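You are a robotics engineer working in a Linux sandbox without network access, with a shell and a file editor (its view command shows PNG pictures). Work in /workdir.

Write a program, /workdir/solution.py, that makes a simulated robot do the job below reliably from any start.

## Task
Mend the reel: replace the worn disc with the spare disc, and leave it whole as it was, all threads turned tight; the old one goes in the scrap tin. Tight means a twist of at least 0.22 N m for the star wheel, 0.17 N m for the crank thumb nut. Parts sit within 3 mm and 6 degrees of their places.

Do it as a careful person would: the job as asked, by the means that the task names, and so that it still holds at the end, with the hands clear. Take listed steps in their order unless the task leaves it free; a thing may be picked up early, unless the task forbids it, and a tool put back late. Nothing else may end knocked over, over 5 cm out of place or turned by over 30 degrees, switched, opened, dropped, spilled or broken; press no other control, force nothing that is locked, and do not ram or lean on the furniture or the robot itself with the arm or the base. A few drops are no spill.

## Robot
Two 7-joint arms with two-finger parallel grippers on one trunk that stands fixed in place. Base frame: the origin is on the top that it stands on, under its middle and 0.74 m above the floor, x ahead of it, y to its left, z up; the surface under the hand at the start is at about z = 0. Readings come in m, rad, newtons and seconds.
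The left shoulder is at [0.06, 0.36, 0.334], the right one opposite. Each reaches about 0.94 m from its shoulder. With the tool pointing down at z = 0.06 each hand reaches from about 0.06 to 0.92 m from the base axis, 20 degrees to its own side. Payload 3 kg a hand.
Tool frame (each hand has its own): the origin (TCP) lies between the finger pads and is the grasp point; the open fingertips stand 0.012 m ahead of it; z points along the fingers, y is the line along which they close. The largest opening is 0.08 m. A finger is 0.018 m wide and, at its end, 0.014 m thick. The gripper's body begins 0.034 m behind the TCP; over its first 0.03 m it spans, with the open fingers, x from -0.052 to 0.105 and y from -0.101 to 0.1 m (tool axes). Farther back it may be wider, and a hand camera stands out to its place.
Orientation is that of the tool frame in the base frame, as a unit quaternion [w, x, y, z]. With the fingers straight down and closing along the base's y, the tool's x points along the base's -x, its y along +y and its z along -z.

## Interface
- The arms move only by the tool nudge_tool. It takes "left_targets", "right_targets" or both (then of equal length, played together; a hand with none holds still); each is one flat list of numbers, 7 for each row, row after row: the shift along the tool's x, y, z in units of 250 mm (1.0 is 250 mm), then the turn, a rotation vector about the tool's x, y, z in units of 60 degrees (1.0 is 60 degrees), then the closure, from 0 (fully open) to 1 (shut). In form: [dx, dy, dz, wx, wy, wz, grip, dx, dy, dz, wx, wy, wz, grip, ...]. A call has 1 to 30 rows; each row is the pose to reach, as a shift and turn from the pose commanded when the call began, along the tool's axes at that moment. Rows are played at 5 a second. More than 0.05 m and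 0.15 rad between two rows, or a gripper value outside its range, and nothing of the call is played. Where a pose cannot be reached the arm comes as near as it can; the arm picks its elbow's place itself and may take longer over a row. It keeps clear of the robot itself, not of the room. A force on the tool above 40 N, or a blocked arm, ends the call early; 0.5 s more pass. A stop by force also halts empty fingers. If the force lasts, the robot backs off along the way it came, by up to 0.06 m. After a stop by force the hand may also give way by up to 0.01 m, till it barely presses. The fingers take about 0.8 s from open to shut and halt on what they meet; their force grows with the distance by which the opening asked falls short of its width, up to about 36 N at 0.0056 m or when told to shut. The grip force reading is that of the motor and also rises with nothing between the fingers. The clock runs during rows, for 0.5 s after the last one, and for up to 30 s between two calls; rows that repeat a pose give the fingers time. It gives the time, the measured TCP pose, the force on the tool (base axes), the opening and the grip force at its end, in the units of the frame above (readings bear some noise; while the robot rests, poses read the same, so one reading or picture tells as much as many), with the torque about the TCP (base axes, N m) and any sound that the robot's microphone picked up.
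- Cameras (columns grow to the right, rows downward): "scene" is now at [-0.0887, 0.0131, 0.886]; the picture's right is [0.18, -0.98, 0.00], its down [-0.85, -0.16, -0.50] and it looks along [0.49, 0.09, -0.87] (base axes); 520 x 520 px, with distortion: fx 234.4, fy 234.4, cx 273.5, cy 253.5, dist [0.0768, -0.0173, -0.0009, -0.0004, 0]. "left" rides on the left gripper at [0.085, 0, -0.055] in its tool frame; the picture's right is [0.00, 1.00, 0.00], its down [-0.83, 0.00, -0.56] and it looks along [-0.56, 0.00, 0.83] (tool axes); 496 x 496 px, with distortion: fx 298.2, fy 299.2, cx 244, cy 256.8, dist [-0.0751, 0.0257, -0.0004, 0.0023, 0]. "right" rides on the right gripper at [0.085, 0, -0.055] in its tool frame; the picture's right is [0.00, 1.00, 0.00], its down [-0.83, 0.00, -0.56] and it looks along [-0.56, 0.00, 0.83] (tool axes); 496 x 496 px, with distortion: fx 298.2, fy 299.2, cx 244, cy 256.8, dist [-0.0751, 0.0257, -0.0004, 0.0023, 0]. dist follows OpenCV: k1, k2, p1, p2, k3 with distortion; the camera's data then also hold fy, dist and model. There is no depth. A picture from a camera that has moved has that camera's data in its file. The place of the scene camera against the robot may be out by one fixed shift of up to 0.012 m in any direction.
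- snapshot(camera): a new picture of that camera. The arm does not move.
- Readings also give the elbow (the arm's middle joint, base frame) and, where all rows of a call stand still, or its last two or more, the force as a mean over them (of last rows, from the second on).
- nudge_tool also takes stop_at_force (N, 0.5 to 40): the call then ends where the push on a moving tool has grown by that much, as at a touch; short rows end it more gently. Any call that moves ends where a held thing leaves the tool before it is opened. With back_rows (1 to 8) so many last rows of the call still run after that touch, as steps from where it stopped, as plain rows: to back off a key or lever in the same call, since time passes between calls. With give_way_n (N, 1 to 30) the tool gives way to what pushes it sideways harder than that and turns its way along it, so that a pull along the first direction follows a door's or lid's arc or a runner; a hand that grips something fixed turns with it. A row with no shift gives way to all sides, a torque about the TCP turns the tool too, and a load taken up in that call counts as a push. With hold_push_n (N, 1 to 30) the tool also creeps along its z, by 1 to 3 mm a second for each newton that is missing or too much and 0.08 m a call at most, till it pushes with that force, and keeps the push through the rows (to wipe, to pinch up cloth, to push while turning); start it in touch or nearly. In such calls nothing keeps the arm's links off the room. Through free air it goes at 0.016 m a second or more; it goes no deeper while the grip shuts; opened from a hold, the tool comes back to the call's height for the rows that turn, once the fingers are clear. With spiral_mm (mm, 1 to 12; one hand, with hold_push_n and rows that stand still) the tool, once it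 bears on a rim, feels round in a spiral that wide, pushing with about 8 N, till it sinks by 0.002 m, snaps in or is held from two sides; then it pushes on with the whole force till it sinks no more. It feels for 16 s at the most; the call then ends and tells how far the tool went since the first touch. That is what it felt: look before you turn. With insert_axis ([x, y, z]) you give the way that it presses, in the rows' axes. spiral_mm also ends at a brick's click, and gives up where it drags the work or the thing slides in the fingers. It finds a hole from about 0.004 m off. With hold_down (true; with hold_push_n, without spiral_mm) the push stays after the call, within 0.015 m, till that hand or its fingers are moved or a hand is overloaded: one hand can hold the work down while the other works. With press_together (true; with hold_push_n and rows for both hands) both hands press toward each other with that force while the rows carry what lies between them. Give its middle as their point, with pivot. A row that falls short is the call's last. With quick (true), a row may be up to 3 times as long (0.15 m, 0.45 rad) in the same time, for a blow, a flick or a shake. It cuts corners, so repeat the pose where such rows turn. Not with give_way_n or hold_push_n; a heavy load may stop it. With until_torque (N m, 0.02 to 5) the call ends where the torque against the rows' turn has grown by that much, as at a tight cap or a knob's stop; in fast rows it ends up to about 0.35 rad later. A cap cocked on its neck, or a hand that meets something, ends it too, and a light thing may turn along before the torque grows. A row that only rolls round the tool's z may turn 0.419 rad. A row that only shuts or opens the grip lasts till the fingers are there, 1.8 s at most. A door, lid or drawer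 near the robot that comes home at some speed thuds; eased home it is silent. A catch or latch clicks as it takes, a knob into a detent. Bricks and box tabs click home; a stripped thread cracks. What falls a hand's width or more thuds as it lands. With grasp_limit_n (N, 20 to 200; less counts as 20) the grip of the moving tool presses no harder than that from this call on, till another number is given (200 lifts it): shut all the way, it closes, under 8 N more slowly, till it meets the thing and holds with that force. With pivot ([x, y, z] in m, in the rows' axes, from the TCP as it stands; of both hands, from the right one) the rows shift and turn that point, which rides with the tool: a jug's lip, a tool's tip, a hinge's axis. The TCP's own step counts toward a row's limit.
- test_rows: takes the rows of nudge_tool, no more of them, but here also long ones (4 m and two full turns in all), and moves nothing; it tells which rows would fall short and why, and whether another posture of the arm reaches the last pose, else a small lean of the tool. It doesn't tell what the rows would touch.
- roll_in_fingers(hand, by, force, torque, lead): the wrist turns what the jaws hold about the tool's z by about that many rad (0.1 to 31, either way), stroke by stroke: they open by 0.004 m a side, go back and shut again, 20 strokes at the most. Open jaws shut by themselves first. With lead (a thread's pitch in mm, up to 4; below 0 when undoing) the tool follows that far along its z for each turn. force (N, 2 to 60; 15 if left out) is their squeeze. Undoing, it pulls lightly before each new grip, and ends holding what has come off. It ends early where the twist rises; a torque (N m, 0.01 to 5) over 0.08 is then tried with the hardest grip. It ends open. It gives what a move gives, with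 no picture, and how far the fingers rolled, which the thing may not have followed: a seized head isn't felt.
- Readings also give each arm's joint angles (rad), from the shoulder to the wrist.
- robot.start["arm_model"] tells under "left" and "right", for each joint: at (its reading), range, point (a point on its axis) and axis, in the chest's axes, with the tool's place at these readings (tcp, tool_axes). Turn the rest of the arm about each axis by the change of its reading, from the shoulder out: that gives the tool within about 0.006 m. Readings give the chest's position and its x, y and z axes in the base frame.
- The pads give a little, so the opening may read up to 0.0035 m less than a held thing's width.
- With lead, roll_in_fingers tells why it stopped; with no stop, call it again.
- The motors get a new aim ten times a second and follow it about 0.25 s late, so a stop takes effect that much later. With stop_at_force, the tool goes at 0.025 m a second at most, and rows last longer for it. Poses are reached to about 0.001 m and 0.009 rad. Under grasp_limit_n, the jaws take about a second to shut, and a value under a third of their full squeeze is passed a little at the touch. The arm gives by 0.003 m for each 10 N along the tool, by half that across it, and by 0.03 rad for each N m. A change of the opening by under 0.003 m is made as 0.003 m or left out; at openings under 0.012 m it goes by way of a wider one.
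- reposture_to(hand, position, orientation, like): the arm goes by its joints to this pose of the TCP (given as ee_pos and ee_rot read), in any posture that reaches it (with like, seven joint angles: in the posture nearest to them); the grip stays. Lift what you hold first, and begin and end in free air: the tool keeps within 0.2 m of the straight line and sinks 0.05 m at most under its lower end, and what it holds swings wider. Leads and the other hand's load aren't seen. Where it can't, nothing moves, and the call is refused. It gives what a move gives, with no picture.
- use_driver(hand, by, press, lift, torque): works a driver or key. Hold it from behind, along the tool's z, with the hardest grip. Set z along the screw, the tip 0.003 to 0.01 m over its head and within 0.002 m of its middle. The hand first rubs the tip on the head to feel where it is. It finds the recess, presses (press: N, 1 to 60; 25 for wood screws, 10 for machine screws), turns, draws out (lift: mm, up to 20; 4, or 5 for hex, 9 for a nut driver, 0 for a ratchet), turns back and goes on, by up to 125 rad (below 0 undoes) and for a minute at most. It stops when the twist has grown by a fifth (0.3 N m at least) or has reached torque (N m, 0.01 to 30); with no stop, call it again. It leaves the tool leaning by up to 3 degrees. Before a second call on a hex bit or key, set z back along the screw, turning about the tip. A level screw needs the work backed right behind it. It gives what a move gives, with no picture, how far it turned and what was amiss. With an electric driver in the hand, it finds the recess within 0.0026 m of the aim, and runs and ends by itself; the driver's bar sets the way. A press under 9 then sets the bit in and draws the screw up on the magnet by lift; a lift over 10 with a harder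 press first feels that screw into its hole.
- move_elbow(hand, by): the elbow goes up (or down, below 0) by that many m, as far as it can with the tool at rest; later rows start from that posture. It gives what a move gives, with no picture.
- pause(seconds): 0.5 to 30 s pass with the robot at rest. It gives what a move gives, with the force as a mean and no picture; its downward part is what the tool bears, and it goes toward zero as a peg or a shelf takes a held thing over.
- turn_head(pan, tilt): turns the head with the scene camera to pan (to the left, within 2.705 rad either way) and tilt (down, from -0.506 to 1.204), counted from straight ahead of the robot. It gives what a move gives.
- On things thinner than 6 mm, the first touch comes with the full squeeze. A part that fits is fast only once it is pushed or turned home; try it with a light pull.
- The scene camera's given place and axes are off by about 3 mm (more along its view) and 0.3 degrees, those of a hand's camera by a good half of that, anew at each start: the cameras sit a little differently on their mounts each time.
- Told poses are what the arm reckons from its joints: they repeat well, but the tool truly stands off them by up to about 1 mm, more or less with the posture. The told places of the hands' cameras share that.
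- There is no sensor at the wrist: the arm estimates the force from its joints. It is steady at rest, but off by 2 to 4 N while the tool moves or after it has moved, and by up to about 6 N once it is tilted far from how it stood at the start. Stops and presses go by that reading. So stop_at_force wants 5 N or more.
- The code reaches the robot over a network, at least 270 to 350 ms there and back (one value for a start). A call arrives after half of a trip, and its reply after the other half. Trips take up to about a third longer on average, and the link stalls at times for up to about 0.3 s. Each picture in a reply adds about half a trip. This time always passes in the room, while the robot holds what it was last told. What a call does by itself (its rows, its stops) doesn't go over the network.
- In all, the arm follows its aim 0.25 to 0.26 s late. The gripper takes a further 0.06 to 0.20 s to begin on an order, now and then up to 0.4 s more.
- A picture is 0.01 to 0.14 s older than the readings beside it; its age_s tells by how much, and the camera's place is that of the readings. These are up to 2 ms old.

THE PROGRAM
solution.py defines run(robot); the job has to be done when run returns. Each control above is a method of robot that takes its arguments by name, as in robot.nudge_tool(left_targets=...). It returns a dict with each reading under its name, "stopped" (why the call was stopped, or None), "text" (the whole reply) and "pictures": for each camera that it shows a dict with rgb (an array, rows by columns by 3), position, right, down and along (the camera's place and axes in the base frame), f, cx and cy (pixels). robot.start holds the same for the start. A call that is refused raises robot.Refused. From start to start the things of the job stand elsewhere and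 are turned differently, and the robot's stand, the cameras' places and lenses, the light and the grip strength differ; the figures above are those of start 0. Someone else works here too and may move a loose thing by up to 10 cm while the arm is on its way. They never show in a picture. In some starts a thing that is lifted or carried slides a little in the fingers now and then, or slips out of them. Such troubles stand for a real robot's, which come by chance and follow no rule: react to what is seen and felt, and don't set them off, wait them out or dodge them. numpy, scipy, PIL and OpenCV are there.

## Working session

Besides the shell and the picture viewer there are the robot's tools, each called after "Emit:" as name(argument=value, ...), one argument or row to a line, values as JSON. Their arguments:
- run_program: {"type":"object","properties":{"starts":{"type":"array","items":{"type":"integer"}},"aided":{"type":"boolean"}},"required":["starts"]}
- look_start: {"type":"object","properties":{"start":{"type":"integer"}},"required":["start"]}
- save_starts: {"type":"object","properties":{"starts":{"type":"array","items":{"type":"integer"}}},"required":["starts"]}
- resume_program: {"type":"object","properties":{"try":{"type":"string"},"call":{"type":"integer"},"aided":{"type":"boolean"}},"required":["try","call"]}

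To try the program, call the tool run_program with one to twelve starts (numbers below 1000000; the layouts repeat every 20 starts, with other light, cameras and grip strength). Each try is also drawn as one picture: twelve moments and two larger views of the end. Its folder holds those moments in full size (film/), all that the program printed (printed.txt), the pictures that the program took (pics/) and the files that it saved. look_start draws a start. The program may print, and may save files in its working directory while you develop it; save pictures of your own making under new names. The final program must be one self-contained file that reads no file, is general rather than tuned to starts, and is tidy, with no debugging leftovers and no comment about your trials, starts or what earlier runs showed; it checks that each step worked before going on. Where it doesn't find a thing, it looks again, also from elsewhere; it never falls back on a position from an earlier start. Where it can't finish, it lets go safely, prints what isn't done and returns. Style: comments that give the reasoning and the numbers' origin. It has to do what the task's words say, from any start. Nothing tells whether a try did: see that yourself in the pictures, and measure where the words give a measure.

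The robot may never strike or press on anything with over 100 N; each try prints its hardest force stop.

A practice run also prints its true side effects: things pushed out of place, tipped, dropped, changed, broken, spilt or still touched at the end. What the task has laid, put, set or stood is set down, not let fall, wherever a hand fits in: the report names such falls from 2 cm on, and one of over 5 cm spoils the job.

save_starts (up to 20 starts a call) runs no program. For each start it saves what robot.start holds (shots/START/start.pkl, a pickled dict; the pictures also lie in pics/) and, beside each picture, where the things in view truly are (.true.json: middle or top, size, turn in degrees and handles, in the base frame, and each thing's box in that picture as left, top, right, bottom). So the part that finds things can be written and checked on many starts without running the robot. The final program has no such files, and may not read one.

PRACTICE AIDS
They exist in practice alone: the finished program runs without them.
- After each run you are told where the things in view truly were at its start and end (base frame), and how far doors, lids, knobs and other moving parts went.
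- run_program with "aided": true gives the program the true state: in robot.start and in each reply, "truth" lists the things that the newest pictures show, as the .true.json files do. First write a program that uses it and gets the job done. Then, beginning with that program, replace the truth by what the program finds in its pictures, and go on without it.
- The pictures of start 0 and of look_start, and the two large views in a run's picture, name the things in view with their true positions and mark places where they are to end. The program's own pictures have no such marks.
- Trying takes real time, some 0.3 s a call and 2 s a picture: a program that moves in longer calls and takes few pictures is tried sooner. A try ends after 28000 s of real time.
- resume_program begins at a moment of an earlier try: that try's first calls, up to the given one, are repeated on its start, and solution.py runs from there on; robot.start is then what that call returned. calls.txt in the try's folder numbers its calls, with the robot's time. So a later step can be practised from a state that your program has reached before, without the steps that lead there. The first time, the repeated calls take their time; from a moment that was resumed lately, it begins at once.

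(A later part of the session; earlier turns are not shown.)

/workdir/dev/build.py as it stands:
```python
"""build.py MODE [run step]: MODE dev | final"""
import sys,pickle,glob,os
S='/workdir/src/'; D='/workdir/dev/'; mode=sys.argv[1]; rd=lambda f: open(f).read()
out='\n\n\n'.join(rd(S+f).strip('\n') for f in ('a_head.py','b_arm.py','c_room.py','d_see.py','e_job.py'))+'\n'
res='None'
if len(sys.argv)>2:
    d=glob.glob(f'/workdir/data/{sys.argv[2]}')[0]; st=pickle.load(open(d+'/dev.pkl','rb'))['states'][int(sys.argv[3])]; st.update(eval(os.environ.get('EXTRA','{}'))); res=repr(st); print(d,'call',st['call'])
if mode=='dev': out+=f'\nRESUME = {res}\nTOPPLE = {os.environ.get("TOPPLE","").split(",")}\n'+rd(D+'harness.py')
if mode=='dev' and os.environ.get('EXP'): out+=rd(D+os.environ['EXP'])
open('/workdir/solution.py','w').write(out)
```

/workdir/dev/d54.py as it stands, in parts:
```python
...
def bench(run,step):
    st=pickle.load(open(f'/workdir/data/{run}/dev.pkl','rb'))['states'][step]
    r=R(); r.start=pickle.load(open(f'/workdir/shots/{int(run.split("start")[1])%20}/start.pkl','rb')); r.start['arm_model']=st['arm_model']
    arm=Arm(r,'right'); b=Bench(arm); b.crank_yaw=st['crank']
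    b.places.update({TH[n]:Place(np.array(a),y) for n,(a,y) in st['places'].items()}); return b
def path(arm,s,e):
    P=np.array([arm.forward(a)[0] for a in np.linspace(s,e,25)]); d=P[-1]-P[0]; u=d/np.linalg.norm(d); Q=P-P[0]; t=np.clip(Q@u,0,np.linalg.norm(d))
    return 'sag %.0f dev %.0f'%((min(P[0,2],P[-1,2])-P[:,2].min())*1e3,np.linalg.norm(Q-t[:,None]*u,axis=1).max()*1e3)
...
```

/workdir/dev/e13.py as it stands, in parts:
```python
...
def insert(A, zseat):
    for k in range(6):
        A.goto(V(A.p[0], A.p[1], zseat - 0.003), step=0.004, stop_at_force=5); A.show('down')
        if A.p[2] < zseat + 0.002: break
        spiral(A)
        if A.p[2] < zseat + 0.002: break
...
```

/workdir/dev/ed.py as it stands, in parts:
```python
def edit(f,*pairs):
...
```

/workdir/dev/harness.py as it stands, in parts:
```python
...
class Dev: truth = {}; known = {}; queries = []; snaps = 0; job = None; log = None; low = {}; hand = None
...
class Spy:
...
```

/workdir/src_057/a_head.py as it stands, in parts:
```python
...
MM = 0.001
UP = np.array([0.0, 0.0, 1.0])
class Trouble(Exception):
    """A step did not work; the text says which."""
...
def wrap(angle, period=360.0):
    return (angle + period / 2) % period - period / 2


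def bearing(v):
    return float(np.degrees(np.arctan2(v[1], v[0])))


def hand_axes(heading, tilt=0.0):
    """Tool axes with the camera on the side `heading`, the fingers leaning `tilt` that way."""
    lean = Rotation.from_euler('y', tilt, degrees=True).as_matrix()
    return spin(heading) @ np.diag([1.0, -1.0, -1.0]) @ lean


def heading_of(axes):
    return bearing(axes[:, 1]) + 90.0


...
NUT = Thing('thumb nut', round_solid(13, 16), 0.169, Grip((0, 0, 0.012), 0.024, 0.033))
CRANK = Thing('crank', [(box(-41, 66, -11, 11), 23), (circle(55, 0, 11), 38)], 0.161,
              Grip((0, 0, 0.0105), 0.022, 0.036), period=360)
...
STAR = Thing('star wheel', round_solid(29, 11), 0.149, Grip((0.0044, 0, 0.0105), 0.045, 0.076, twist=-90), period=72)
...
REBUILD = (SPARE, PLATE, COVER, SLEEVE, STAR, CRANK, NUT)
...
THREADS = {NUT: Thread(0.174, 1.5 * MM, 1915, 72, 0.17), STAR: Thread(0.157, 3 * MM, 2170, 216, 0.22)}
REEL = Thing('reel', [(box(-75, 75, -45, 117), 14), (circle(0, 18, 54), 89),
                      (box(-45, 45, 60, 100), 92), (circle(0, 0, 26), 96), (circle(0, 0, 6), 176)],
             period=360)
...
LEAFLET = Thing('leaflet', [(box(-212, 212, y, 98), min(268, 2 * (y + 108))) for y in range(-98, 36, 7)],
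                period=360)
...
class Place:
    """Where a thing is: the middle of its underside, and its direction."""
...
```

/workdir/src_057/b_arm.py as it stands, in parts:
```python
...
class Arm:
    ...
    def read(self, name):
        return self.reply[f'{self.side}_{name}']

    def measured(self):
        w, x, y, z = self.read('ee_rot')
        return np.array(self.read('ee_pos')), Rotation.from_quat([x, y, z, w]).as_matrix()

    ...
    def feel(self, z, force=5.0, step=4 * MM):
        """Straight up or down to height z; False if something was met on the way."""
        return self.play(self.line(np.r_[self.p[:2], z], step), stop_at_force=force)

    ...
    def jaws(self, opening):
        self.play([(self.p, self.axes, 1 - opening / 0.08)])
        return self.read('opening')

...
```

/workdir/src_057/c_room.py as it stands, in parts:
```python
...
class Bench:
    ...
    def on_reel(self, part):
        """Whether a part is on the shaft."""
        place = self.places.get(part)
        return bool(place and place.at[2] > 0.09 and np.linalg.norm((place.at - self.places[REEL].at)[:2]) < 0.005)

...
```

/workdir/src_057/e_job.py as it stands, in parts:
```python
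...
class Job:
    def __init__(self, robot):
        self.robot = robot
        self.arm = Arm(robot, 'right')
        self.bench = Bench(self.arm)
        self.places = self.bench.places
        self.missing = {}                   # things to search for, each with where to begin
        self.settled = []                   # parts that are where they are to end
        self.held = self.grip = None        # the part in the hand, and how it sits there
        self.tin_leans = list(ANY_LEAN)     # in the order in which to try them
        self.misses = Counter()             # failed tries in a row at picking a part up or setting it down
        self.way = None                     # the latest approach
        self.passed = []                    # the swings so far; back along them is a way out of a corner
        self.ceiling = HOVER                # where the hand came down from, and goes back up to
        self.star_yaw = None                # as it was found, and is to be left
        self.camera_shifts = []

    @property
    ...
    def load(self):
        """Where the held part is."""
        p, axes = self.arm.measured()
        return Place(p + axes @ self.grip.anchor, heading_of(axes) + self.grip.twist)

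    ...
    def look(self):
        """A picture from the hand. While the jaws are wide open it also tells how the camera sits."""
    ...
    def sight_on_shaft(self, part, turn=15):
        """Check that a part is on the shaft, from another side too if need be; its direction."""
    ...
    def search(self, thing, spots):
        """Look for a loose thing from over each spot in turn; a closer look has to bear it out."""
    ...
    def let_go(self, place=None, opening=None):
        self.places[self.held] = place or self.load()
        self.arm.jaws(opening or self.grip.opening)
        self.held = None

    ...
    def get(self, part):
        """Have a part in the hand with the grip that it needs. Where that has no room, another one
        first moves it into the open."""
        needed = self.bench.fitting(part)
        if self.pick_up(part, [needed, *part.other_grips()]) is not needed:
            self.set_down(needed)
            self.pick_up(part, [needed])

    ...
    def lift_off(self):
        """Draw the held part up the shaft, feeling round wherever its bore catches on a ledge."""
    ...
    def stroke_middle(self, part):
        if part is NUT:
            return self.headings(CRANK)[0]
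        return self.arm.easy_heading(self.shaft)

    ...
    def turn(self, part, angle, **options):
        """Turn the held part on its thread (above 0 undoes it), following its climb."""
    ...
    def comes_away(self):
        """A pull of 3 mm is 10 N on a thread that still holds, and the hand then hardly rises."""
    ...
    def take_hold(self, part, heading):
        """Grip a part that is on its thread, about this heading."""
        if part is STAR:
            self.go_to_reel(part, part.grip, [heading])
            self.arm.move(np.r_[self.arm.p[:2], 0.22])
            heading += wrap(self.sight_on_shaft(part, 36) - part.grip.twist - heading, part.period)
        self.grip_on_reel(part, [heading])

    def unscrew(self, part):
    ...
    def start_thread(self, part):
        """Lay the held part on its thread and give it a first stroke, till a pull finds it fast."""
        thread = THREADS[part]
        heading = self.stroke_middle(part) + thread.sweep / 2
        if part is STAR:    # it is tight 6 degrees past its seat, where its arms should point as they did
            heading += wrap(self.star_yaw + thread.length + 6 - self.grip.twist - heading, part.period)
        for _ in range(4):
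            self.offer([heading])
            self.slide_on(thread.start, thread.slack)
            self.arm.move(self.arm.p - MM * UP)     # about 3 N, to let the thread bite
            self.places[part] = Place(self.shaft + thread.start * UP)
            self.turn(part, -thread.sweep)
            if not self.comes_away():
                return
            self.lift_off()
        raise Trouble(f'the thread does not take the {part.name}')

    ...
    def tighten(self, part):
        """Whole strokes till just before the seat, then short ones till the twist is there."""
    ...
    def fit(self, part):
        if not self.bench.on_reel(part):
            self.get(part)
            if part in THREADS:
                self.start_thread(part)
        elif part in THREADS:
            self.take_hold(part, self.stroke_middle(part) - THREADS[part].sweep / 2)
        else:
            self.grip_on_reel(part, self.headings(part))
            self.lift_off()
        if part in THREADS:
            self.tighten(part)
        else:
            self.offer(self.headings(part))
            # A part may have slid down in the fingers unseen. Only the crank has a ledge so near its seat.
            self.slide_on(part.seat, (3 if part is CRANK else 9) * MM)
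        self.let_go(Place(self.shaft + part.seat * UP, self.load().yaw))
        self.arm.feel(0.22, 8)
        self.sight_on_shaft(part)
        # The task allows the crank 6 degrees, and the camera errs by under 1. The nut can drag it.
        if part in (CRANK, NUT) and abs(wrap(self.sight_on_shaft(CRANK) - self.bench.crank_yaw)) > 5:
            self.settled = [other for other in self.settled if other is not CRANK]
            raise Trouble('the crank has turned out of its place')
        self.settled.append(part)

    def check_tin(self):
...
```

```bash
cd /workdir/dev; python - <<'E'
for r in ('057_start240','059_start249','059_start251'):
    L=[l.split() for l in open(f'/workdir/runs/{r}/calls.txt')]
    snaps=[i for i,l in enumerate(L) if l[3]=='snapshot']
    gaps=[(a,b) for a,b in zip(snaps,snaps[1:]) if b-a>33]
    print(r,[(a+1,b+1) for a,b in gaps]); a=gaps[2][0]
    print('  ',[(L[i][0],round(float(L[i][1])-float(L[i-1][1]),1),L[i][3][:4]) for i in range(a-6,a+12)])
E
sed -n '/STEP.*fit star/,/STEP.*fit crank/p' ../data/055_start209/trace.txt | cut -c1-120 | tail -32
```

```text
057_start240 [(32, 143), (174, 222), (445, 500), (542, 670)]
   [('439', 1.7, 'nudg'), ('440', 2.0, 'test'), ('441', 6.9, 'nudg'), ('442', 5.8, 'nudg'), ('443', 1.1, 'repo'), ('444', 1.2, 'nudg'), ('445', 0.4, 'snap'), ('446', 4.9, 'nudg'), ('447', 1.6, 'nudg'), ('448', 5.1, 'nudg'), ('449', 1.6, 'nudg'), ('450', 1.3, 'nudg'), ('451', 6.2, 'nudg'), ('452', 1.3, 'nudg'), ('453', 1.2, 'nudg'), ('454', 3.7, 'nudg'), ('455', 1.9, 'nudg'), ('456', 6.3, 'nudg')]
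059_start249 [(31, 142), (172, 220), (436, 494), (534, 649)]
   [('430', 0.3, 'snap'), ('431', 1.7, 'nudg'), ('432', 1.6, 'test'), ('433', 6.0, 'nudg'), ('434', 1.0, 'repo'), ('435', 1.2, 'nudg'), ('436', 0.3, 'snap'), ('437', 4.5, 'nudg'), ('438', 1.6, 'nudg'), ('439', 17.6, 'nudg'), ('440', 1.6, 'nudg'), ('441', 1.2, 'nudg'), ('442', 6.3, 'nudg'), ('443', 1.2, 'nudg'), ('444', 1.2, 'nudg'), ('445', 3.8, 'nudg'), ('446', 1.9, 'nudg'), ('447', 6.7, 'nudg')]
059_start251 [(31, 142), (172, 220), (438, 496), (537, 656)]
   [('432', 0.3, 'snap'), ('433', 1.9, 'nudg'), ('434', 1.4, 'test'), ('435', 5.7, 'nudg'), ('436', 1.1, 'repo'), ('437', 1.3, 'nudg'), ('438', 0.3, 'snap'), ('439', 5.1, 'nudg'), ('440', 1.7, 'nudg'), ('441', 10.2, 'nudg'), ('442', 1.6, 'nudg'), ('443', 1.3, 'nudg'), ('444', 6.3, 'nudg'), ('445', 1.3, 'nudg'), ('446', 1.2, 'nudg'), ('447', 4.0, 'nudg'), ('448', 1.9, 'nudg'), ('449', 6.3, 'nudg')]
479 t1143 tighten/regrip/close_on/jaws p 302.1 145.4 166.8 h 16.0 F 0.2 0.6 0.1 Tz 0.06 w 45.4 ff 44.4  
480 t1149 fit/tighten/turn p 303.3 153.7 165.7 h 160.1 F 2.9 -1.7 1.8 Tz -0.18 w 45.4 ff 43.9  
481 t1153 fit/tighten/regrip p 302.3 145.8 165.8 h 16.1 F 0.8 -1.3 2.5 Tz -0.24 w 76.3 ff 0.2  
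482 t1155 tighten/regrip/close_on/jaws p 302.3 145.7 165.9 h 16.1 F 0.3 -1.5 2.8 Tz -0.11 w 45.4 ff 45.2  
483 t1162 fit/tighten/turn p 302.8 153.8 164.6 h 160.0 F 1.2 -0.2 1.7 Tz -0.12 w 45.4 ff 44.6  
484 t1165 fit/tighten/regrip p 302.4 145.1 165.3 h 16.1 F -0.3 0.4 3.4 Tz -0.07 w 76.3 ff 0.1  
485 t1167 tighten/regrip/close_on/jaws p 302.0 145.6 165.3 h 16.1 F -0.5 -0.8 3.0 Tz -0.08 w 45.4 ff 45.1  
486 t1174 fit/tighten/turn p 303.4 153.7 164.3 h 159.9 F 0.9 -1.0 0.7 Tz -0.04 w 45.4 ff 44.4  
487 t1178 fit/tighten/regrip p 302.4 145.7 163.8 h 16.1 F -1.2 -1.4 0.9 Tz -0.11 w 76.3 ff 0.0  
488 t1180 tighten/regrip/close_on/jaws p 302.3 145.7 163.8 h 16.0 F -1.2 -1.9 1.2 Tz -0.09 w 45.4 ff 45.0  
489 t1187 fit/tighten/turn p 303.0 153.7 162.8 h 159.9 F 1.4 -0.2 2.3 Tz -0.16 w 45.4 ff 44.6  
490 t1192 fit/tighten/regrip p 302.4 145.5 163.2 h 16.0 F -0.3 -0.7 0.0 Tz -0.04 w 76.3 ff 0.0  
491 t1194 tighten/regrip/close_on/jaws p 302.2 145.6 163.3 h 16.0 F -0.2 -1.7 1.1 Tz 0.01 w 45.4 ff 44.7  
492 t1200 fit/tighten/turn p 302.7 153.9 162.4 h 164.8 F 3.0 -0.4 1.3 Tz -0.08 w 45.4 ff 45.0  
493 t1204 fit/tighten/regrip p 302.5 145.3 163.2 h 21.3 F -0.3 -0.1 1.1 Tz -0.06 w 76.3 ff 0.1  
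494 t1206 tighten/regrip/close_on/jaws p 302.3 145.5 163.1 h 21.3 F -2.7 -2.3 1.8 Tz -0.16 w 45.4 ff 44.6  
495 t1208 fit/tighten/nip_up/turn p 302.1 145.5 163.1 h 18.4 F -2.7 -1.5 1.5 Tz 0.02 w 45.4 ff 44.2  
496 t1208 fit/tighten/nip_up/turn p 301.8 145.6 162.9 h 15.3 F -3.7 -2.2 2.9 Tz -0.05 w 45.4 ff 44.6  
497 t1210 fit/tighten/nip_up/turn p 301.5 145.5 162.9 h 12.4 F -5.6 -2.2 3.7 Tz 0.03 w 45.4 ff 44.7  
498 t1211 fit/tighten/nip_up/turn p 301.3 145.5 162.9 h 9.4 F -4.5 -3.0 3.9 Tz -0.07 w 45.4 ff 44.9  
499 t1212 fit/tighten/nip_up/turn p 301.0 145.5 163.2 h 6.5 F -3.2 -1.5 3.0 Tz -0.07 w 45.4 ff 44.6  
500 t1213 fit/tighten/nip_up/turn p 300.8 145.5 163.2 h 3.3 F -4.8 -1.8 3.4 Tz 0.13 w 45.4 ff 44.9  
501 t1214 fit/tighten/nip_up/turn p 300.5 145.6 163.2 h 0.2 F -4.7 -4.2 2.5 Tz 0.02 w 45.4 ff 44.7  
502 t1215 fit/tighten/nip_up/turn p 300.4 145.6 162.9 h -2.6 F -2.8 -3.7 1.3 Tz 0.06 w 45.4 ff 44.4  
503 t1216 fit/tighten/nip_up/turn p 300.2 145.6 162.9 h -5.4 F -3.1 0.8 0.3 Tz -0.09 w 45.4 ff 44.5  
504 t1218 fit/tighten/nip_up/turn p 299.8 145.5 163.0 h -7.2 F -3.7 -4.4 2.6 Tz 0.68 w 45.4 ff 44.4  
505 t1219 tighten/released_twist/released_twist/jaws p 300.9 146.1 162.7 h -9.1 F -0.2 -0.2 -0.1 Tz -0.09 w 76.3 ff 0.1 
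506 t1220 fit/let_go/jaws p 300.9 146.1 162.7 h -9.1 F -0.3 -0.4 0.1 Tz -0.09 w 76.3 ff 0.0  
507 t1224 fit/feel p 300.7 145.1 220.1 h -9.1 F -0.7 1.3 3.1 Tz -0.12 w 76.3 ff 0.2  
508 fit/sight_on_shaft/look snapshot 63
    find star wheel snap 63 score 0.51 moved [0.4 0. ] 4.0 err [-0.6 -0.1  0. ] -0.1 tilt 0
STEP 14 fit crank c508 t1224 sp4 shaft [301.28 149.88]
```

```bash
cd /workdir/dev; python - <<'E'
import json,glob,numpy as np,sys
sys.path.insert(0,'/workdir'); import solution as S
for r,c in (('057_start240',445),('059_start249',436),('059_start251',438)):
    L=[l.split() for l in open(f'/workdir/runs/{r}/calls.txt')]
    k=sum(l[3]=='snapshot' for l in L[:c])
    fs=sorted(glob.glob(f'/workdir/runs/{r}/pics/*_right.json'),key=lambda f:int(f.split('/')[-1].split('_')[0]))
    j=json.load(open(fs[k])); ax=S.hand_axes(S.bearing(j['right'])+90); p=np.array(j['position'])-ax@S.CAMERA
    print(r,fs[k][-14:],p.round(4),round(S.heading_of(ax),1),(p+ax@S.STAR.grip.anchor).round(4))
E
cat > x4.py <<'E'
def run(robot):
    robot = Spy(robot); robot.start = dict(robot.start, arm_model=RESUME['arm_model'])
    job = Dev.job = Job(robot); arm = job.arm; arm.closure = 1.0; arm.axes = hand_axes(heading_of(arm.axes)); arm.p = arm.p - MM * UP
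    job.held, job.grip = STAR, STAR.grip; at = job.load().at * [1, 1, 0]; job.places[REEL] = Place(at); th = THREADS[STAR]; y0 = job.load().yaw
    print('rest', arm.read('ee_pos'), at.round(4), y0)
    job.places[STAR] = Place(at + th.start * UP)
    for k in range(BACK // 12):
        job.turn(STAR, 12); print('back', arm.read('ee_pos'), job.load().at.round(4), arm.read('force'))
    if BACK: job.turn(STAR, -BACK)
    job.turn(STAR, -th.sweep); print('first', arm.read('ee_pos'), job.comes_away())
    job.tighten(STAR); arm.feel(0.22, 8); print('expected yaw', wrap(y0 + BACK - th.length - 6))
BACK = 36
E
EXP=x4.py python build.py dev 055_start209 3
```

```text
057_start240 497_right.json [0.3539 0.0946 0.2046] 16.3 [0.3527 0.0988 0.1911]
059_start249 489_right.json [0.3035 0.145  0.2036] 15.7 [0.3023 0.1492 0.1901]
059_start251 491_right.json [0.354  0.0944 0.2041] 15.8 [0.3528 0.0986 0.1906]
/workdir/data/055_start209 call 230
```

Emit:
resume_program(
  try="059_start249",
  call=441,
)

```text
start 249: the program ran to its end; ended at 1156 s after 54 calls; force stops 0; side effects: none; picture: runs/060_start249/film.png
truly, at the start (base frame, m): spare disc middle [0.332, 0.005, 0.005], turned -41.0 degrees; drag cover middle [0.302, 0.15, 0.115], turned -90.0 degrees; reel crank middle [0.302, 0.137, 0.18], turned -90.0 degrees; star wheel middle [0.302, 0.148, 0.154], turned -90.0 degrees; crank thumb nut middle [0.302, 0.15, 0.177], turned -90.0 degrees; troll scrap top [0.378, -0.116, 0.004], turned -75.0 degrees; scrap tin middle [0.378, -0.116, 0.014], turned -75.0 degrees; leaflet middle [0.572, 0.197, 0.133], turned -86.0 degrees
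truly, at the end (base frame, m): spare disc middle [0.301, 0.151, 0.101], turned 47.0 degrees; drag cover middle [0.302, 0.15, 0.115], turned -80.0 degrees; spacer sleeve middle [0.302, 0.15, 0.141], turned 6.0 degrees; reel crank middle [0.473, -0.272, 0.019], turned -120.0 degrees; star wheel middle [0.302, 0.152, 0.154], turned 78.0 degrees; worn disc middle [0.377, -0.118, 0.009], turned -53.0 degrees; troll scrap top [0.378, -0.116, 0.004], turned -75.0 degrees; leaflet middle [0.572, 0.197, 0.133], turned -86.0 degrees; scrap tin middle [0.378, -0.116, 0.014], turned -75.0 degrees
rest [0.3021, 0.1459, 0.1704] [0.3008 0.1501 0.    ] -73.4480155645485
back [0.303, 0.146, 0.1705] [0.3009 0.1498 0.157 ] [0.5, 3.7, 3.9]
back [0.3042, 0.1467, 0.1705] [0.3013 0.15   0.157 ] [0.9, 2.1, 2.9]
back [0.3047, 0.1472, 0.1705] [0.3011 0.1499 0.157 ] [2.4, 1.3, 2.7]
first [0.3035, 0.1544, 0.1695] False
The star wheel is tight at 0.76 N m.
expected yaw -53.448015564548314
```

Emit:
resume_program(
  try="059_start251",
  call=443,
)

```text
start 251: the program ran to its end; ended at 1170 s after 54 calls; force stops 0; side effects: none; picture: runs/061_start251/film.png
truly, at the start (base frame, m): spare disc middle [0.282, 0.08, 0.005], turned 166.0 degrees; drag cover middle [0.352, 0.1, 0.115], turned -90.0 degrees; reel crank middle [0.352, 0.087, 0.18], turned -90.0 degrees; star wheel middle [0.352, 0.098, 0.154], turned -90.0 degrees; crank thumb nut middle [0.352, 0.1, 0.177], turned -90.0 degrees; troll scrap top [0.365, -0.131, 0.004], turned -166.0 degrees; leaflet middle [0.639, 0.096, 0.133], turned -83.0 degrees; scrap tin middle [0.365, -0.131, 0.014], turned -166.0 degrees
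truly, at the end (base frame, m): drag cover middle [0.352, 0.1, 0.115], turned -10.0 degrees; spacer sleeve middle [0.352, 0.099, 0.141], turned -38.0 degrees; reel crank middle [0.547, -0.311, 0.019], turned -60.0 degrees; star wheel middle [0.35, 0.101, 0.154], turned 147.0 degrees; crank thumb nut middle [0.54, -0.18, 0.008], turned 63.0 degrees; worn disc middle [0.364, -0.133, 0.009], turned -128.0 degrees; troll scrap top [0.365, -0.131, 0.004], turned -166.0 degrees; leaflet middle [0.639, 0.096, 0.133], turned -83.0 degrees; scrap tin middle [0.365, -0.131, 0.014], turned -166.0 degrees
rest [0.3539, 0.0953, 0.17] [0.3528 0.0996 0.    ] -74.25798519531439
back [0.3546, 0.0959, 0.1703] [0.3526 0.0998 0.1568] [0.6, -0.4, 2.1]
back [0.3552, 0.0961, 0.1702] [0.3524 0.0996 0.1567] [2.3, -0.1, 1.4]
back [0.3559, 0.0968, 0.1702] [0.3525 0.0996 0.1567] [1.9, 1.0, 1.6]
first [0.3545, 0.1035, 0.1693] False
The star wheel is tight at 0.81 N m.
expected yaw -54.25798519531418
```

```bash
cd /workdir/dev; python build.py final; cmp ../solution.py final_057.py && echo restored
```

```text
restored
```

```bash
cd /workdir/dev; python - <<'E'
import ed
ed.edit('e_job.py',
("""        self.star_yaw = None                # as it was found, and is to be left
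""","""        self.star_yaw = None                # as it was found, and is to be left
        self.star_overrun = 0.0             # how far past that it was, when first turned tight
"""),
("""        if part is STAR:    # it is tight 6 degrees past its seat, where its arms should point as they did
            heading += wrap(self.star_yaw + thread.length + 6 - self.grip.twist - heading, part.period)
""","""        if part is STAR:    # it is tight some 6 degrees past its seat, where its arms should point as they did
            yaw = self.star_yaw + thread.length + 6 + self.star_overrun
            heading += wrap(yaw - self.grip.twist - heading, part.period)
"""),
("""        if not self.bench.on_reel(part):
            self.get(part)
            if part in THREADS:
""","""        if not self.bench.on_reel(part):
            if not self.held:
                self.get(part)
            if part in THREADS:
"""),
("""        self.sight_on_shaft(part)
        # The task allows the crank 6 degrees, and the camera errs by under 1. The nut can drag it.
        if part in (CRANK, NUT) and abs(wrap(self.sight_on_shaft(CRANK) - self.bench.crank_yaw)) > 5:
            self.settled = [other for other in self.settled if other is not CRANK]
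            raise Trouble('the crank has turned out of its place')
        self.settled.append(part)
""","""        self.check_seat(part)

    def check_seat(self, part):
        \"\"\"The task allows 6 degrees, and the camera errs by under 1. The nut can drag the crank round.
        A star that ends turned is taken off once more, to be started that much earlier.\"\"\"
        yaw = self.sight_on_shaft(part)
        if part in (CRANK, NUT) and abs(wrap(self.sight_on_shaft(CRANK) - self.bench.crank_yaw)) > 5:
            self.settled = [other for other in self.settled if other is not CRANK]
            raise Trouble('the crank has turned out of its place')
        if part is STAR and not self.star_overrun and abs(wrap(self.star_yaw - yaw, part.period)) > 5:
            self.star_overrun = wrap(self.star_yaw - yaw, part.period)
            print(f'The {part.name} is {self.star_overrun:.0f} degrees past its place, and is started anew.')
            self.unscrew(part)
            self.lift_off()
        else:
            self.settled.append(part)
"""))
E
python build.py final; python lint.py
cat > x4.py <<'E'
def run(robot):
    robot = Spy(robot); robot.start = dict(robot.start, arm_model=RESUME['arm_model'])
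    job = Dev.job = Job(robot); arm = job.arm; arm.closure = 1.0; arm.axes = hand_axes(heading_of(arm.axes)); arm.p = arm.p - MM * UP
    job.held, job.grip = STAR, STAR.grip; at = job.load().at * [1, 1, 0]; job.places[REEL] = Place(at, -90); th = THREADS[STAR]; job.star_yaw = job.bench.crank_yaw = -90
    job.places[LEAFLET] = Place(np.array([0.572, 0.197, 0]), -86) if at[0] < 0.33 else Place(np.array([0.639, 0.096, 0]), -83)
    job.places[STAR] = Place(at + th.start * UP)
    job.turn(STAR, -th.sweep); print('first', arm.read('ee_pos'), job.comes_away())
    job.tighten(STAR); job.let_go(Place(job.shaft + STAR.seat * UP, job.load().yaw)); arm.feel(0.22, 8); arm.jaws(0.08); job.look(); print(job.camera_shifts)
    job.check_seat(STAR); print([p.name for p in job.settled], job.held and job.held.name)
    if not job.settled: job.fit(STAR)
    print([p.name for p in job.settled])
E
EXP=x4.py python build.py dev 055_start209 3
```

```text
/workdir/data/055_start209 call 230
```

Emit:
resume_program(
  try="059_start251",
  call=443,
)

```text
start 251: the program ran to its end; ended at 1488 s after 157 calls; force stops 0; side effects: none; picture: runs/062_start251/film.png
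truly, at the start (base frame, m): spare disc middle [0.282, 0.08, 0.005], turned 166.0 degrees; drag cover middle [0.352, 0.1, 0.115], turned -90.0 degrees; reel crank middle [0.352, 0.087, 0.18], turned -90.0 degrees; star wheel middle [0.352, 0.098, 0.154], turned -90.0 degrees; crank thumb nut middle [0.352, 0.1, 0.177], turned -90.0 degrees; troll scrap top [0.365, -0.131, 0.004], turned -166.0 degrees; leaflet middle [0.639, 0.096, 0.133], turned -83.0 degrees; scrap tin middle [0.365, -0.131, 0.014], turned -166.0 degrees
truly, at the end (base frame, m): drag cover middle [0.352, 0.1, 0.115], turned -10.0 degrees; spacer sleeve middle [0.352, 0.099, 0.141], turned -38.0 degrees; reel crank middle [0.547, -0.311, 0.019], turned -60.0 degrees; star wheel middle [0.353, 0.098, 0.154], turned -70.0 degrees; crank thumb nut middle [0.54, -0.18, 0.008], turned 63.0 degrees; worn disc middle [0.364, -0.133, 0.009], turned -128.0 degrees; troll scrap top [0.365, -0.131, 0.004], turned -166.0 degrees; leaflet middle [0.639, 0.096, 0.133], turned -83.0 degrees; scrap tin middle [0.365, -0.131, 0.014], turned -166.0 degrees
first [0.3546, 0.1035, 0.1696] False
The star wheel is tight at 0.62 N m.
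[array([ 0.00146667,  0.00028333, -0.00126667])]
The star wheel is 14 degrees past its place, and is started anew.
[] star wheel
The star wheel is tight at 0.67 N m.
['star wheel']
```

```bash
cd /workdir/dev; python build.py final; grep -A6 -m1 "unscrew/take_hold/grip_on_reel/close_on" ../runs/062_start251/trace.txt | cut -c1-150
```

```text
(no output)
```

```bash
cd /workdir/dev; grep "start_thread\|nip_up\|find star\|lift_off" ../runs/062_start251/trace.txt | cut -c1-140
python - <<'E'
s=open('x4.py').read()
s=s[:s.index("    job.check_seat(STAR)")]+'''    print('off', wrap(job.sight_on_shaft(STAR) + 90, 72))
    move = arm.move
    for depth in (1, 2, 1, 2, 0.3, 3):
        def deeper(p):
            if np.allclose(arm.p - p, MM * UP): move(arm.p - depth * MM * UP); print('  bear', depth, job.load().at.round(4), round(job.load().yaw, 1), arm.read('force'))
            else: move(p)
        job.unscrew(STAR); job.lift_off(); arm.move = deeper; job.start_thread(STAR); del arm.move
        job.tighten(STAR); job.let_go(Place(job.shaft + STAR.seat * UP, job.load().yaw)); arm.feel(0.22, 8)
        print('off', round(wrap(job.sight_on_shaft(STAR) + 90, 72), 1), 'spirals', robot.spirals)
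'''
open('x4.py','w').write(s)
E
EXP=x4.py python build.py dev 055_start209 3
```

```text
33 t1136 tighten/nip_up/turn p 354.4 95.3 162.6 h 17.5 F 1.7 0.1 0.1 Tz 0.14 w 45.4 ff 37.2  
34 t1138 tighten/nip_up/turn p 354.2 95.2 162.6 h 14.8 F 1.5 -0.5 -1.6 Tz 0.05 w 45.4 ff 37.6  
35 t1138 tighten/nip_up/turn p 354.0 95.3 162.8 h 11.8 F 0.9 -1.0 -0.4 Tz 0.24 w 45.4 ff 37.7  
36 t1140 tighten/nip_up/turn p 353.8 95.3 162.8 h 8.7 F 1.7 -0.9 -1.2 Tz 0.19 w 45.4 ff 37.5  
37 t1141 tighten/nip_up/turn p 353.5 95.2 162.7 h 5.8 F 0.5 -0.4 -1.0 Tz 0.08 w 45.4 ff 38.0  
38 t1142 tighten/nip_up/turn p 353.3 95.3 162.6 h 2.6 F 1.6 0.7 -2.1 Tz -0.1 w 45.4 ff 37.1  
39 t1143 tighten/nip_up/turn p 353.1 95.2 162.6 h -0.5 F 2.6 -0.1 -1.2 Tz 0.13 w 45.4 ff 37.8  
40 t1144 tighten/nip_up/turn p 352.9 95.2 162.6 h -3.2 F 2.3 0.5 -0.7 Tz 0.19 w 45.4 ff 37.6  
41 t1145 tighten/nip_up/turn p 352.7 95.2 162.7 h -6.4 F 0.9 1.0 -1.6 Tz 0.15 w 45.4 ff 37.3  
42 t1146 tighten/nip_up/turn p 352.5 95.2 162.7 h -9.2 F 2.7 -0.3 -0.1 Tz 0.13 w 45.4 ff 37.4  
43 t1147 tighten/nip_up/turn p 352.3 95.3 162.7 h -12.3 F 1.9 0.0 -1.4 Tz 0.1 w 45.4 ff 37.8  
44 t1148 tighten/nip_up/turn p 351.9 95.2 162.3 h -14.2 F 1.9 1.0 -2.1 Tz 0.73 w 45.4 ff 36.9  
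    find star wheel snap 2 score 0.51 moved [-0.2  0.2] 0.0 true False
    find star wheel snap 3 score 0.51 moved [-0.1  0.4] -0.4 true False
102 t1323 check_seat/lift_off/feel p 356.4 97.0 203.5 h 57.2 F 2.2 0.7 -2.6 Tz -0.04 w 45.4 ff 37.2  
106 t1329 fit/start_thread/offer/move p 355.1 95.5 203.1 h 30.5 F 1.8 0.6 -1.9 Tz 0.03 w 45.4 ff 37.3  
107 fit/start_thread/offer/off_in_grip/look snapshot 4
108 t1335 start_thread/slide_on/lower/touch_down p 355.2 95.4 174.7 h 30.5 F 2.5 0.3 -1.4 Tz 0.03 w 45.4 ff 37.1 l changed by as much as was
109 t1336 start_thread/slide_on/lower/touch_down p 355.4 95.6 174.5 h 30.4 F 2.0 0.1 -1.5 Tz 0.19 w 45.4 ff 37.3 l changed by as much as was
110 t1341 fit/start_thread/slide_on/spiral/push p 355.0 95.9 170.8 h 30.4 F 2.1 0.2 -1.5 Tz 0.19 w 45.4 ff 36.8 2 (right hand): it sank and 
111 t1343 start_thread/slide_on/lower/touch_down p 355.0 95.9 170.8 h 30.4 F 2.0 -0.2 -1.2 Tz 0.18 w 45.4 ff 37.2 l changed by as much as wa
112 t1344 fit/start_thread/move p 355.0 95.9 170.8 h 30.4 F 1.5 -1.1 1.2 Tz 0.19 w 45.4 ff 37.4  
113 t1351 fit/start_thread/turn p 353.1 104.0 169.8 h 174.2 F 2.5 0.6 1.1 Tz 0.21 w 45.4 ff 38.3  
114 t1352 fit/start_thread/comes_away p 353.1 103.9 169.9 h 174.2 F 4.1 3.8 -8.1 Tz 0.18 w 45.4 ff 37.1  
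115 t1353 fit/start_thread/comes_away p 353.1 104.0 169.8 h 174.3 F 2.4 0.5 -1.6 Tz 0.15 w 45.4 ff 37.3  
145 t1470 fit/tighten/nip_up/turn p 355.2 96.1 162.5 h 33.2 F 1.7 -1.8 0.2 Tz 0.55 w 45.4 ff 37.4  
146 t1471 fit/tighten/nip_up/turn p 355.0 95.9 162.5 h 30.3 F 2.5 -2.2 1.2 Tz 0.46 w 45.4 ff 37.8  
147 t1472 fit/tighten/nip_up/turn p 354.8 95.7 162.6 h 27.4 F 0.8 -2.6 1.0 Tz 0.48 w 45.4 ff 37.4  
148 t1473 fit/tighten/nip_up/turn p 354.6 95.6 162.6 h 24.2 F 2.0 1.8 -1.9 Tz 0.64 w 45.4 ff 37.4  
152 t1479 fit/tighten/nip_up/turn p 354.0 95.2 162.4 h 21.4 F 0.8 -3.4 1.0 Tz 0.52 w 45.4 ff 37.1  
153 t1480 fit/tighten/nip_up/turn p 353.5 95.1 162.6 h 18.6 F -2.3 -0.7 -1.4 Tz 0.71 w 45.4 ff 37.4  
    find star wheel snap 5 score 0.46 moved [0. 0.] 1.5 true False
/workdir/data/055_start209 call 230
```

Emit:
resume_program(
  try="059_start251",
  call=443,
)

```text
start 251: the program ran to its end; ended at 3141 s after 684 calls; force stops 0; side effects: none; picture: runs/063_start251/film.png
truly, at the start (base frame, m): spare disc middle [0.282, 0.08, 0.005], turned 166.0 degrees; drag cover middle [0.352, 0.1, 0.115], turned -90.0 degrees; reel crank middle [0.352, 0.087, 0.18], turned -90.0 degrees; star wheel middle [0.352, 0.098, 0.154], turned -90.0 degrees; crank thumb nut middle [0.352, 0.1, 0.177], turned -90.0 degrees; troll scrap top [0.365, -0.131, 0.004], turned -166.0 degrees; leaflet middle [0.639, 0.096, 0.133], turned -83.0 degrees; scrap tin middle [0.365, -0.131, 0.014], turned -166.0 degrees
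truly, at the end (base frame, m): drag cover middle [0.352, 0.1, 0.115], turned -11.0 degrees; spacer sleeve middle [0.352, 0.099, 0.141], turned -39.0 degrees; reel crank middle [0.547, -0.311, 0.019], turned -60.0 degrees; star wheel middle [0.352, 0.098, 0.154], turned -81.0 degrees; crank thumb nut middle [0.54, -0.18, 0.008], turned 63.0 degrees; worn disc middle [0.364, -0.133, 0.009], turned -128.0 degrees; troll scrap top [0.365, -0.131, 0.004], turned -166.0 degrees; leaflet middle [0.639, 0.096, 0.133], turned -83.0 degrees; scrap tin middle [0.365, -0.131, 0.014], turned -166.0 degrees
first [0.3546, 0.1035, 0.1696] False
The star wheel is tight at 0.75 N m.
[array([ 0.00155,  0.     , -0.00175])]
off -16.536123464830723
  bear 1 [0.3519 0.0993 0.1574] -74.1 [1.5, -2.2, 0.8]
The star wheel is tight at 0.51 N m.
off 10.3 spirals 1
  bear 2 [0.3524 0.0996 0.157 ] -74.0 [1.8, -2.8, 4.9]
The star wheel is tight at 0.52 N m.
off 13.9 spirals 1
  REFUSED reposture_to it found no way there; nothing moved
  bear 1 [0.3526 0.0998 0.1571] -73.9 [1.8, 0.5, 1.6]
The star wheel is tight at 0.50 N m.
off 5.9 spirals 1
  bear 2 [0.3525 0.0995 0.1572] -74.1 [1.8, -1.1, 4.9]
The star wheel is tight at 0.49 N m.
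off 11.0 spirals 1
  bear 0.3 [0.352  0.0994 0.157 ] -74.3 [1.2, -1.3, -0.8]
The star wheel is tight at 0.64 N m.
off 8.8 spirals 4
  bear 3 [0.3529 0.0996 0.1571] -74.3 [-0.6, -4.8, 6.9]
The star wheel is tight at 0.72 N m.
off 8.9 spirals 4
```

```bash
cd /workdir/dev; cp final_057.py ../solution.py
```

```text
(no output)
```

```bash
cd /workdir/dev; rm -rf ../src; cp -r ../src_057 ../src; python - <<'E'
import glob,re
for f in sorted(glob.glob('/workdir/data/055_*/trace.txt'))+['/workdir/runs/063_start251/trace.txt']:
    out=[]
    for l in open(f):
        m=re.search(r' h (\S+) F.* Tz (\S+) w (\S+)',l)
        if m and float(m[3])>40 and ('nip_up' in l or 'released_twist' in l):
            out.append(f'{float(m[1]):.0f}:{m[2]}'+(' |' if 'released' in l else ''))
    print(f.split('/')[-2],' '.join(out))
E
python - <<'E'
s=open('x4.py').read()
s=s[:s.index("    print('off', wrap(job.sight_on_shaft(STAR) + 90, 72))")]+'''    print('off', wrap(job.sight_on_shaft(STAR) + 90, 72))
    robot.pause(seconds=20); job.take_hold(STAR, job.stroke_middle(STAR)); out = [(round(heading_of(arm.measured()[1]), 1), arm.read('torque')[2])]
    for k in range(30):
        job.turn(STAR, 1 if k < 16 else 3); out.append((round(heading_of(arm.measured()[1]), 1), arm.read('torque')[2]))
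    print(out); job.let_go(job.places[STAR]); arm.feel(0.22, 8)
'''
open('x4.py','w').write(s)
E
EXP=x4.py python build.py dev 055_start209 3
```

```text
055_start200 
055_start203 18:-0.01 15:-0.1 12:0.05 9:0.1 6:0.03 3:0.1 -0:0.07 -2:0.92 -3:0.16 |
055_start204 36:0.02 32:0.01 29:0.11 26:0.04 23:0.02 20:-0.08 18:0.03 16:0.56 13:0.63 13:-0.13 |
055_start209 18:0.02 15:-0.05 12:0.03 9:-0.07 6:-0.07 3:0.13 0:0.02 -3:0.06 -5:-0.09 -7:0.68 -9:-0.09 |
055_start212 18:0.01 15:0.06 12:0.1 9:0.07 6:0.02 3:0.08 0:0.16 -2:0.71 -3:0.0 |
055_start213 18:0.07 15:0.02 12:0.05 9:0.05 6:0.13 3:0.14 1:0.16 -1:0.6 -4:1.01 -4:0.23 |
055_start214 35:0.03 32:-0.05 29:-0.16 26:-0.16 23:-0.03 20:0.05 18:0.1 16:0.8 14:0.02 |
055_start215 36:0.08 34:0.17 30:0.08 27:0.02 24:-0.07 21:-0.05 18:-0.08 17:0.77 15:-0.01 |
055_start216 18:0.0 15:0.04 12:0.0 9:0.05 6:0.01 3:-0.03 -0:-0.07 -2:0.66 -5:0.73 -5:-0.04 |
055_start217 36:-0.18 33:-0.15 30:-0.09 27:-0.04 24:-0.23 21:-0.08 18:-0.1 17:0.73 15:-0.12 |
055_start218 18:-0.01 15:0.0 12:0.0 9:0.07 6:0.13 3:0.01 1:0.51 -2:0.84 -3:0.02 |
055_start219 18:0.06 14:0.08 12:-0.02 8:0.22 6:0.08 2:0.0 -0:0.28 -2:0.7 -4:-0.01 |
063_start251 18:0.07 15:0.13 12:0.11 9:-0.04 6:0.04 3:0.07 -0:0.06 -3:0.2 -6:0.18 -9:0.08 -12:0.13 -14:0.55 -14:0.09 | 55:0.97 52:0.81 52:0.06 | 18:0.41 16:0.5 16:0.09 | 13:0.43 10:0.71 9:0.2 | 19:0.31 16:0.51 13:0.58 13:0.06 | 19:0.4 16:0.2 15:-0.04 | 13:0.41 10:0.43 9:0.09 | 7:0.6 4:0.54 3:0.04 | 18:0.34 16:0.49 15:0.21 | 13:0.57 10:0.52 9:0.03 | 18:0.6 15:0.42 12:0.53 10:0.58 7:0.75 6:0.11 | 19:0.38 16:0.28 13:0.55 12:0.15 | 10:0.44 7:0.74 7:0.02 |
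/workdir/data/055_start209 call 230
```

Emit:
resume_program(
  try="059_start251",
  call=443,
)

```text
start 251: the program ran to its end; ended at 1251 s after 100 calls; force stops 0; side effects: none; picture: runs/064_start251/film.png
truly, at the start (base frame, m): spare disc middle [0.282, 0.08, 0.005], turned 166.0 degrees; drag cover middle [0.352, 0.1, 0.115], turned -90.0 degrees; reel crank middle [0.352, 0.087, 0.18], turned -90.0 degrees; star wheel middle [0.352, 0.098, 0.154], turned -90.0 degrees; crank thumb nut middle [0.352, 0.1, 0.177], turned -90.0 degrees; troll scrap top [0.365, -0.131, 0.004], turned -166.0 degrees; leaflet middle [0.639, 0.096, 0.133], turned -83.0 degrees; scrap tin middle [0.365, -0.131, 0.014], turned -166.0 degrees
truly, at the end (base frame, m): drag cover middle [0.352, 0.1, 0.115], turned -9.0 degrees; spacer sleeve middle [0.352, 0.099, 0.141], turned -37.0 degrees; reel crank middle [0.547, -0.311, 0.019], turned -60.0 degrees; star wheel middle [0.35, 0.101, 0.155], turned 166.0 degrees; crank thumb nut middle [0.54, -0.18, 0.008], turned 63.0 degrees; worn disc middle [0.364, -0.133, 0.009], turned -128.0 degrees; troll scrap top [0.365, -0.131, 0.004], turned -166.0 degrees; scrap tin middle [0.365, -0.131, 0.014], turned -166.0 degrees; leaflet middle [0.639, 0.096, 0.133], turned -83.0 degrees
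first [0.3546, 0.1035, 0.1696] False
The star wheel is tight at 0.67 N m.
[array([ 0.00136667,  0.        , -0.00205   ])]
off -14.966663270557603
[(-87.2, 0.07), (-86.9, -0.09), (-86.2, -0.42), (-85.4, -0.5), (-84.2, -0.41), (-83.2, -0.48), (-82.3, -0.3), (-81.1, -0.33), (-80.2, -0.39), (-79.0, -0.39), (-78.0, -0.09), (-77.1, -0.43), (-76.0, -0.34), (-74.9, -0.2), (-74.0, -0.14), (-73.0, -0.33), (-72.0, -0.43), (-68.9, -0.32), (-65.6, -0.13), (-62.5, -0.14), (-59.5, -0.29), (-56.6, -0.16), (-53.5, -0.02), (-50.5, 0.0), (-47.2, 0.02), (-44.4, -0.02), (-41.5, -0.02), (-38.3, 0.02), (-35.2, -0.06), (-32.2, 0.13), (-29.2, 0.02)]
```

```bash
cd /workdir/dev; cp final_057.py ../solution.py
```

```text
(no output)
```

```bash
cd /workdir/dev; cat > x5.py <<'E'
def run(robot):
    robot = Spy(robot); robot.start = dict(robot.start, arm_model=RESUME['arm_model'])
    job = Dev.job = Job(robot); arm = job.arm; arm.closure = 1 - arm.read('opening') / 0.08; arm.closure = max(arm.closure, 0)
    at = np.array([0.5503, 0.0018, 0]); job.places[REEL] = Place(at, 0); job.bench.crank_yaw = 0.0
    job.places[LEAFLET] = Place(np.array([0.546, 0.27, 0]), -7)
    job.places.update({p: Place(at + p.seat * UP, 0) for p in REBUILD})
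    job.take_hold(NUT, job.stroke_middle(NUT) - 30)
    out = [(round(heading_of(arm.measured()[1]), 1), arm.read('torque')[2])]
    for k in range(44):
        job.turn(NUT, 0.5 if k < 24 else 2.5); out.append((round(heading_of(arm.measured()[1]), 1), arm.read('torque')[2]))
    print(out); job.let_go(job.places[NUT]); arm.feel(0.22, 8)
E
EXP=x5.py python build.py dev 055_start214 3; tail -2 ../runs/059_start254/calls.txt
```

```text
/workdir/data/055_start214 call 230
626 1409.8 s snapshot
627 1411.9 s nudge_tool
```

Emit:
resume_program(
  try="059_start254",
  call=627,
)

```text
start 254: the program ran to its end; ended at 1475 s after 52 calls; force stops 0; side effects: none; picture: runs/065_start254/film.png
truly, at the start (base frame, m): spare disc middle [0.745, 0.009, 0.005], turned -89.0 degrees; drag cover middle [0.55, 0.002, 0.115], turned 0.0 degrees; spacer sleeve middle [0.55, 0.002, 0.141], turned 0.0 degrees; reel crank middle [0.563, 0.002, 0.18], turned 0.0 degrees; star wheel middle [0.552, 0.002, 0.154], turned 0.0 degrees; crank thumb nut middle [0.55, 0.002, 0.177], turned 0.0 degrees; troll scrap top [0.879, -0.131, 0.004], turned 176.0 degrees; leaflet middle [0.546, 0.27, 0.133], turned -7.0 degrees
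truly, at the end (base frame, m): spare disc middle [0.55, 0.002, 0.101], turned 112.0 degrees; drag cover middle [0.55, 0.002, 0.115], turned 10.0 degrees; spacer sleeve middle [0.551, 0.002, 0.141], turned 47.0 degrees; reel crank middle [0.563, 0.002, 0.18], turned 0.0 degrees; star wheel middle [0.548, 0.001, 0.154], turned -145.0 degrees; crank thumb nut middle [0.55, 0.002, 0.177], turned 149.0 degrees; troll scrap top [0.879, -0.131, 0.004], turned 176.0 degrees; leaflet middle [0.546, 0.27, 0.133], turned -7.0 degrees; scrap tin middle [0.879, -0.131, 0.014], turned 176.0 degrees
[(-29.9, 0.05), (-29.7, -0.1), (-29.4, -0.09), (-28.9, -0.14), (-28.6, -0.16), (-27.9, -0.18), (-27.5, -0.14), (-26.8, -0.18), (-26.3, -0.11), (-26.1, -0.1), (-25.3, -0.13), (-25.0, -0.12), (-24.2, -0.18), (-23.9, -0.22), (-23.7, -0.1), (-22.7, -0.18), (-22.4, -0.17), (-22.1, -0.08), (-21.6, -0.17), (-20.7, -0.18), (-20.5, -0.13), (-19.5, -0.11), (-19.3, -0.11), (-18.8, -0.07), (-18.5, -0.11), (-15.6, -0.08), (-13.1, -0.03), (-10.6, -0.09), (-7.9, 0.01), (-5.7, 0.11), (-3.2, 0.04), (-0.5, 0.09), (1.9, -0.02), (4.2, 0.01), (6.9, 0.04), (9.3, 0.12), (11.9, -0.05), (14.4, -0.09), (17.0, -0.03), (19.3, -0.04), (21.9, -0.05), (24.2, 0.03), (26.8, 0.09), (29.5, -0.03), (31.9, 0.07)]
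```

```bash
cd /workdir/dev; cp final_057.py ../solution.py
```

```text
(no output)
```

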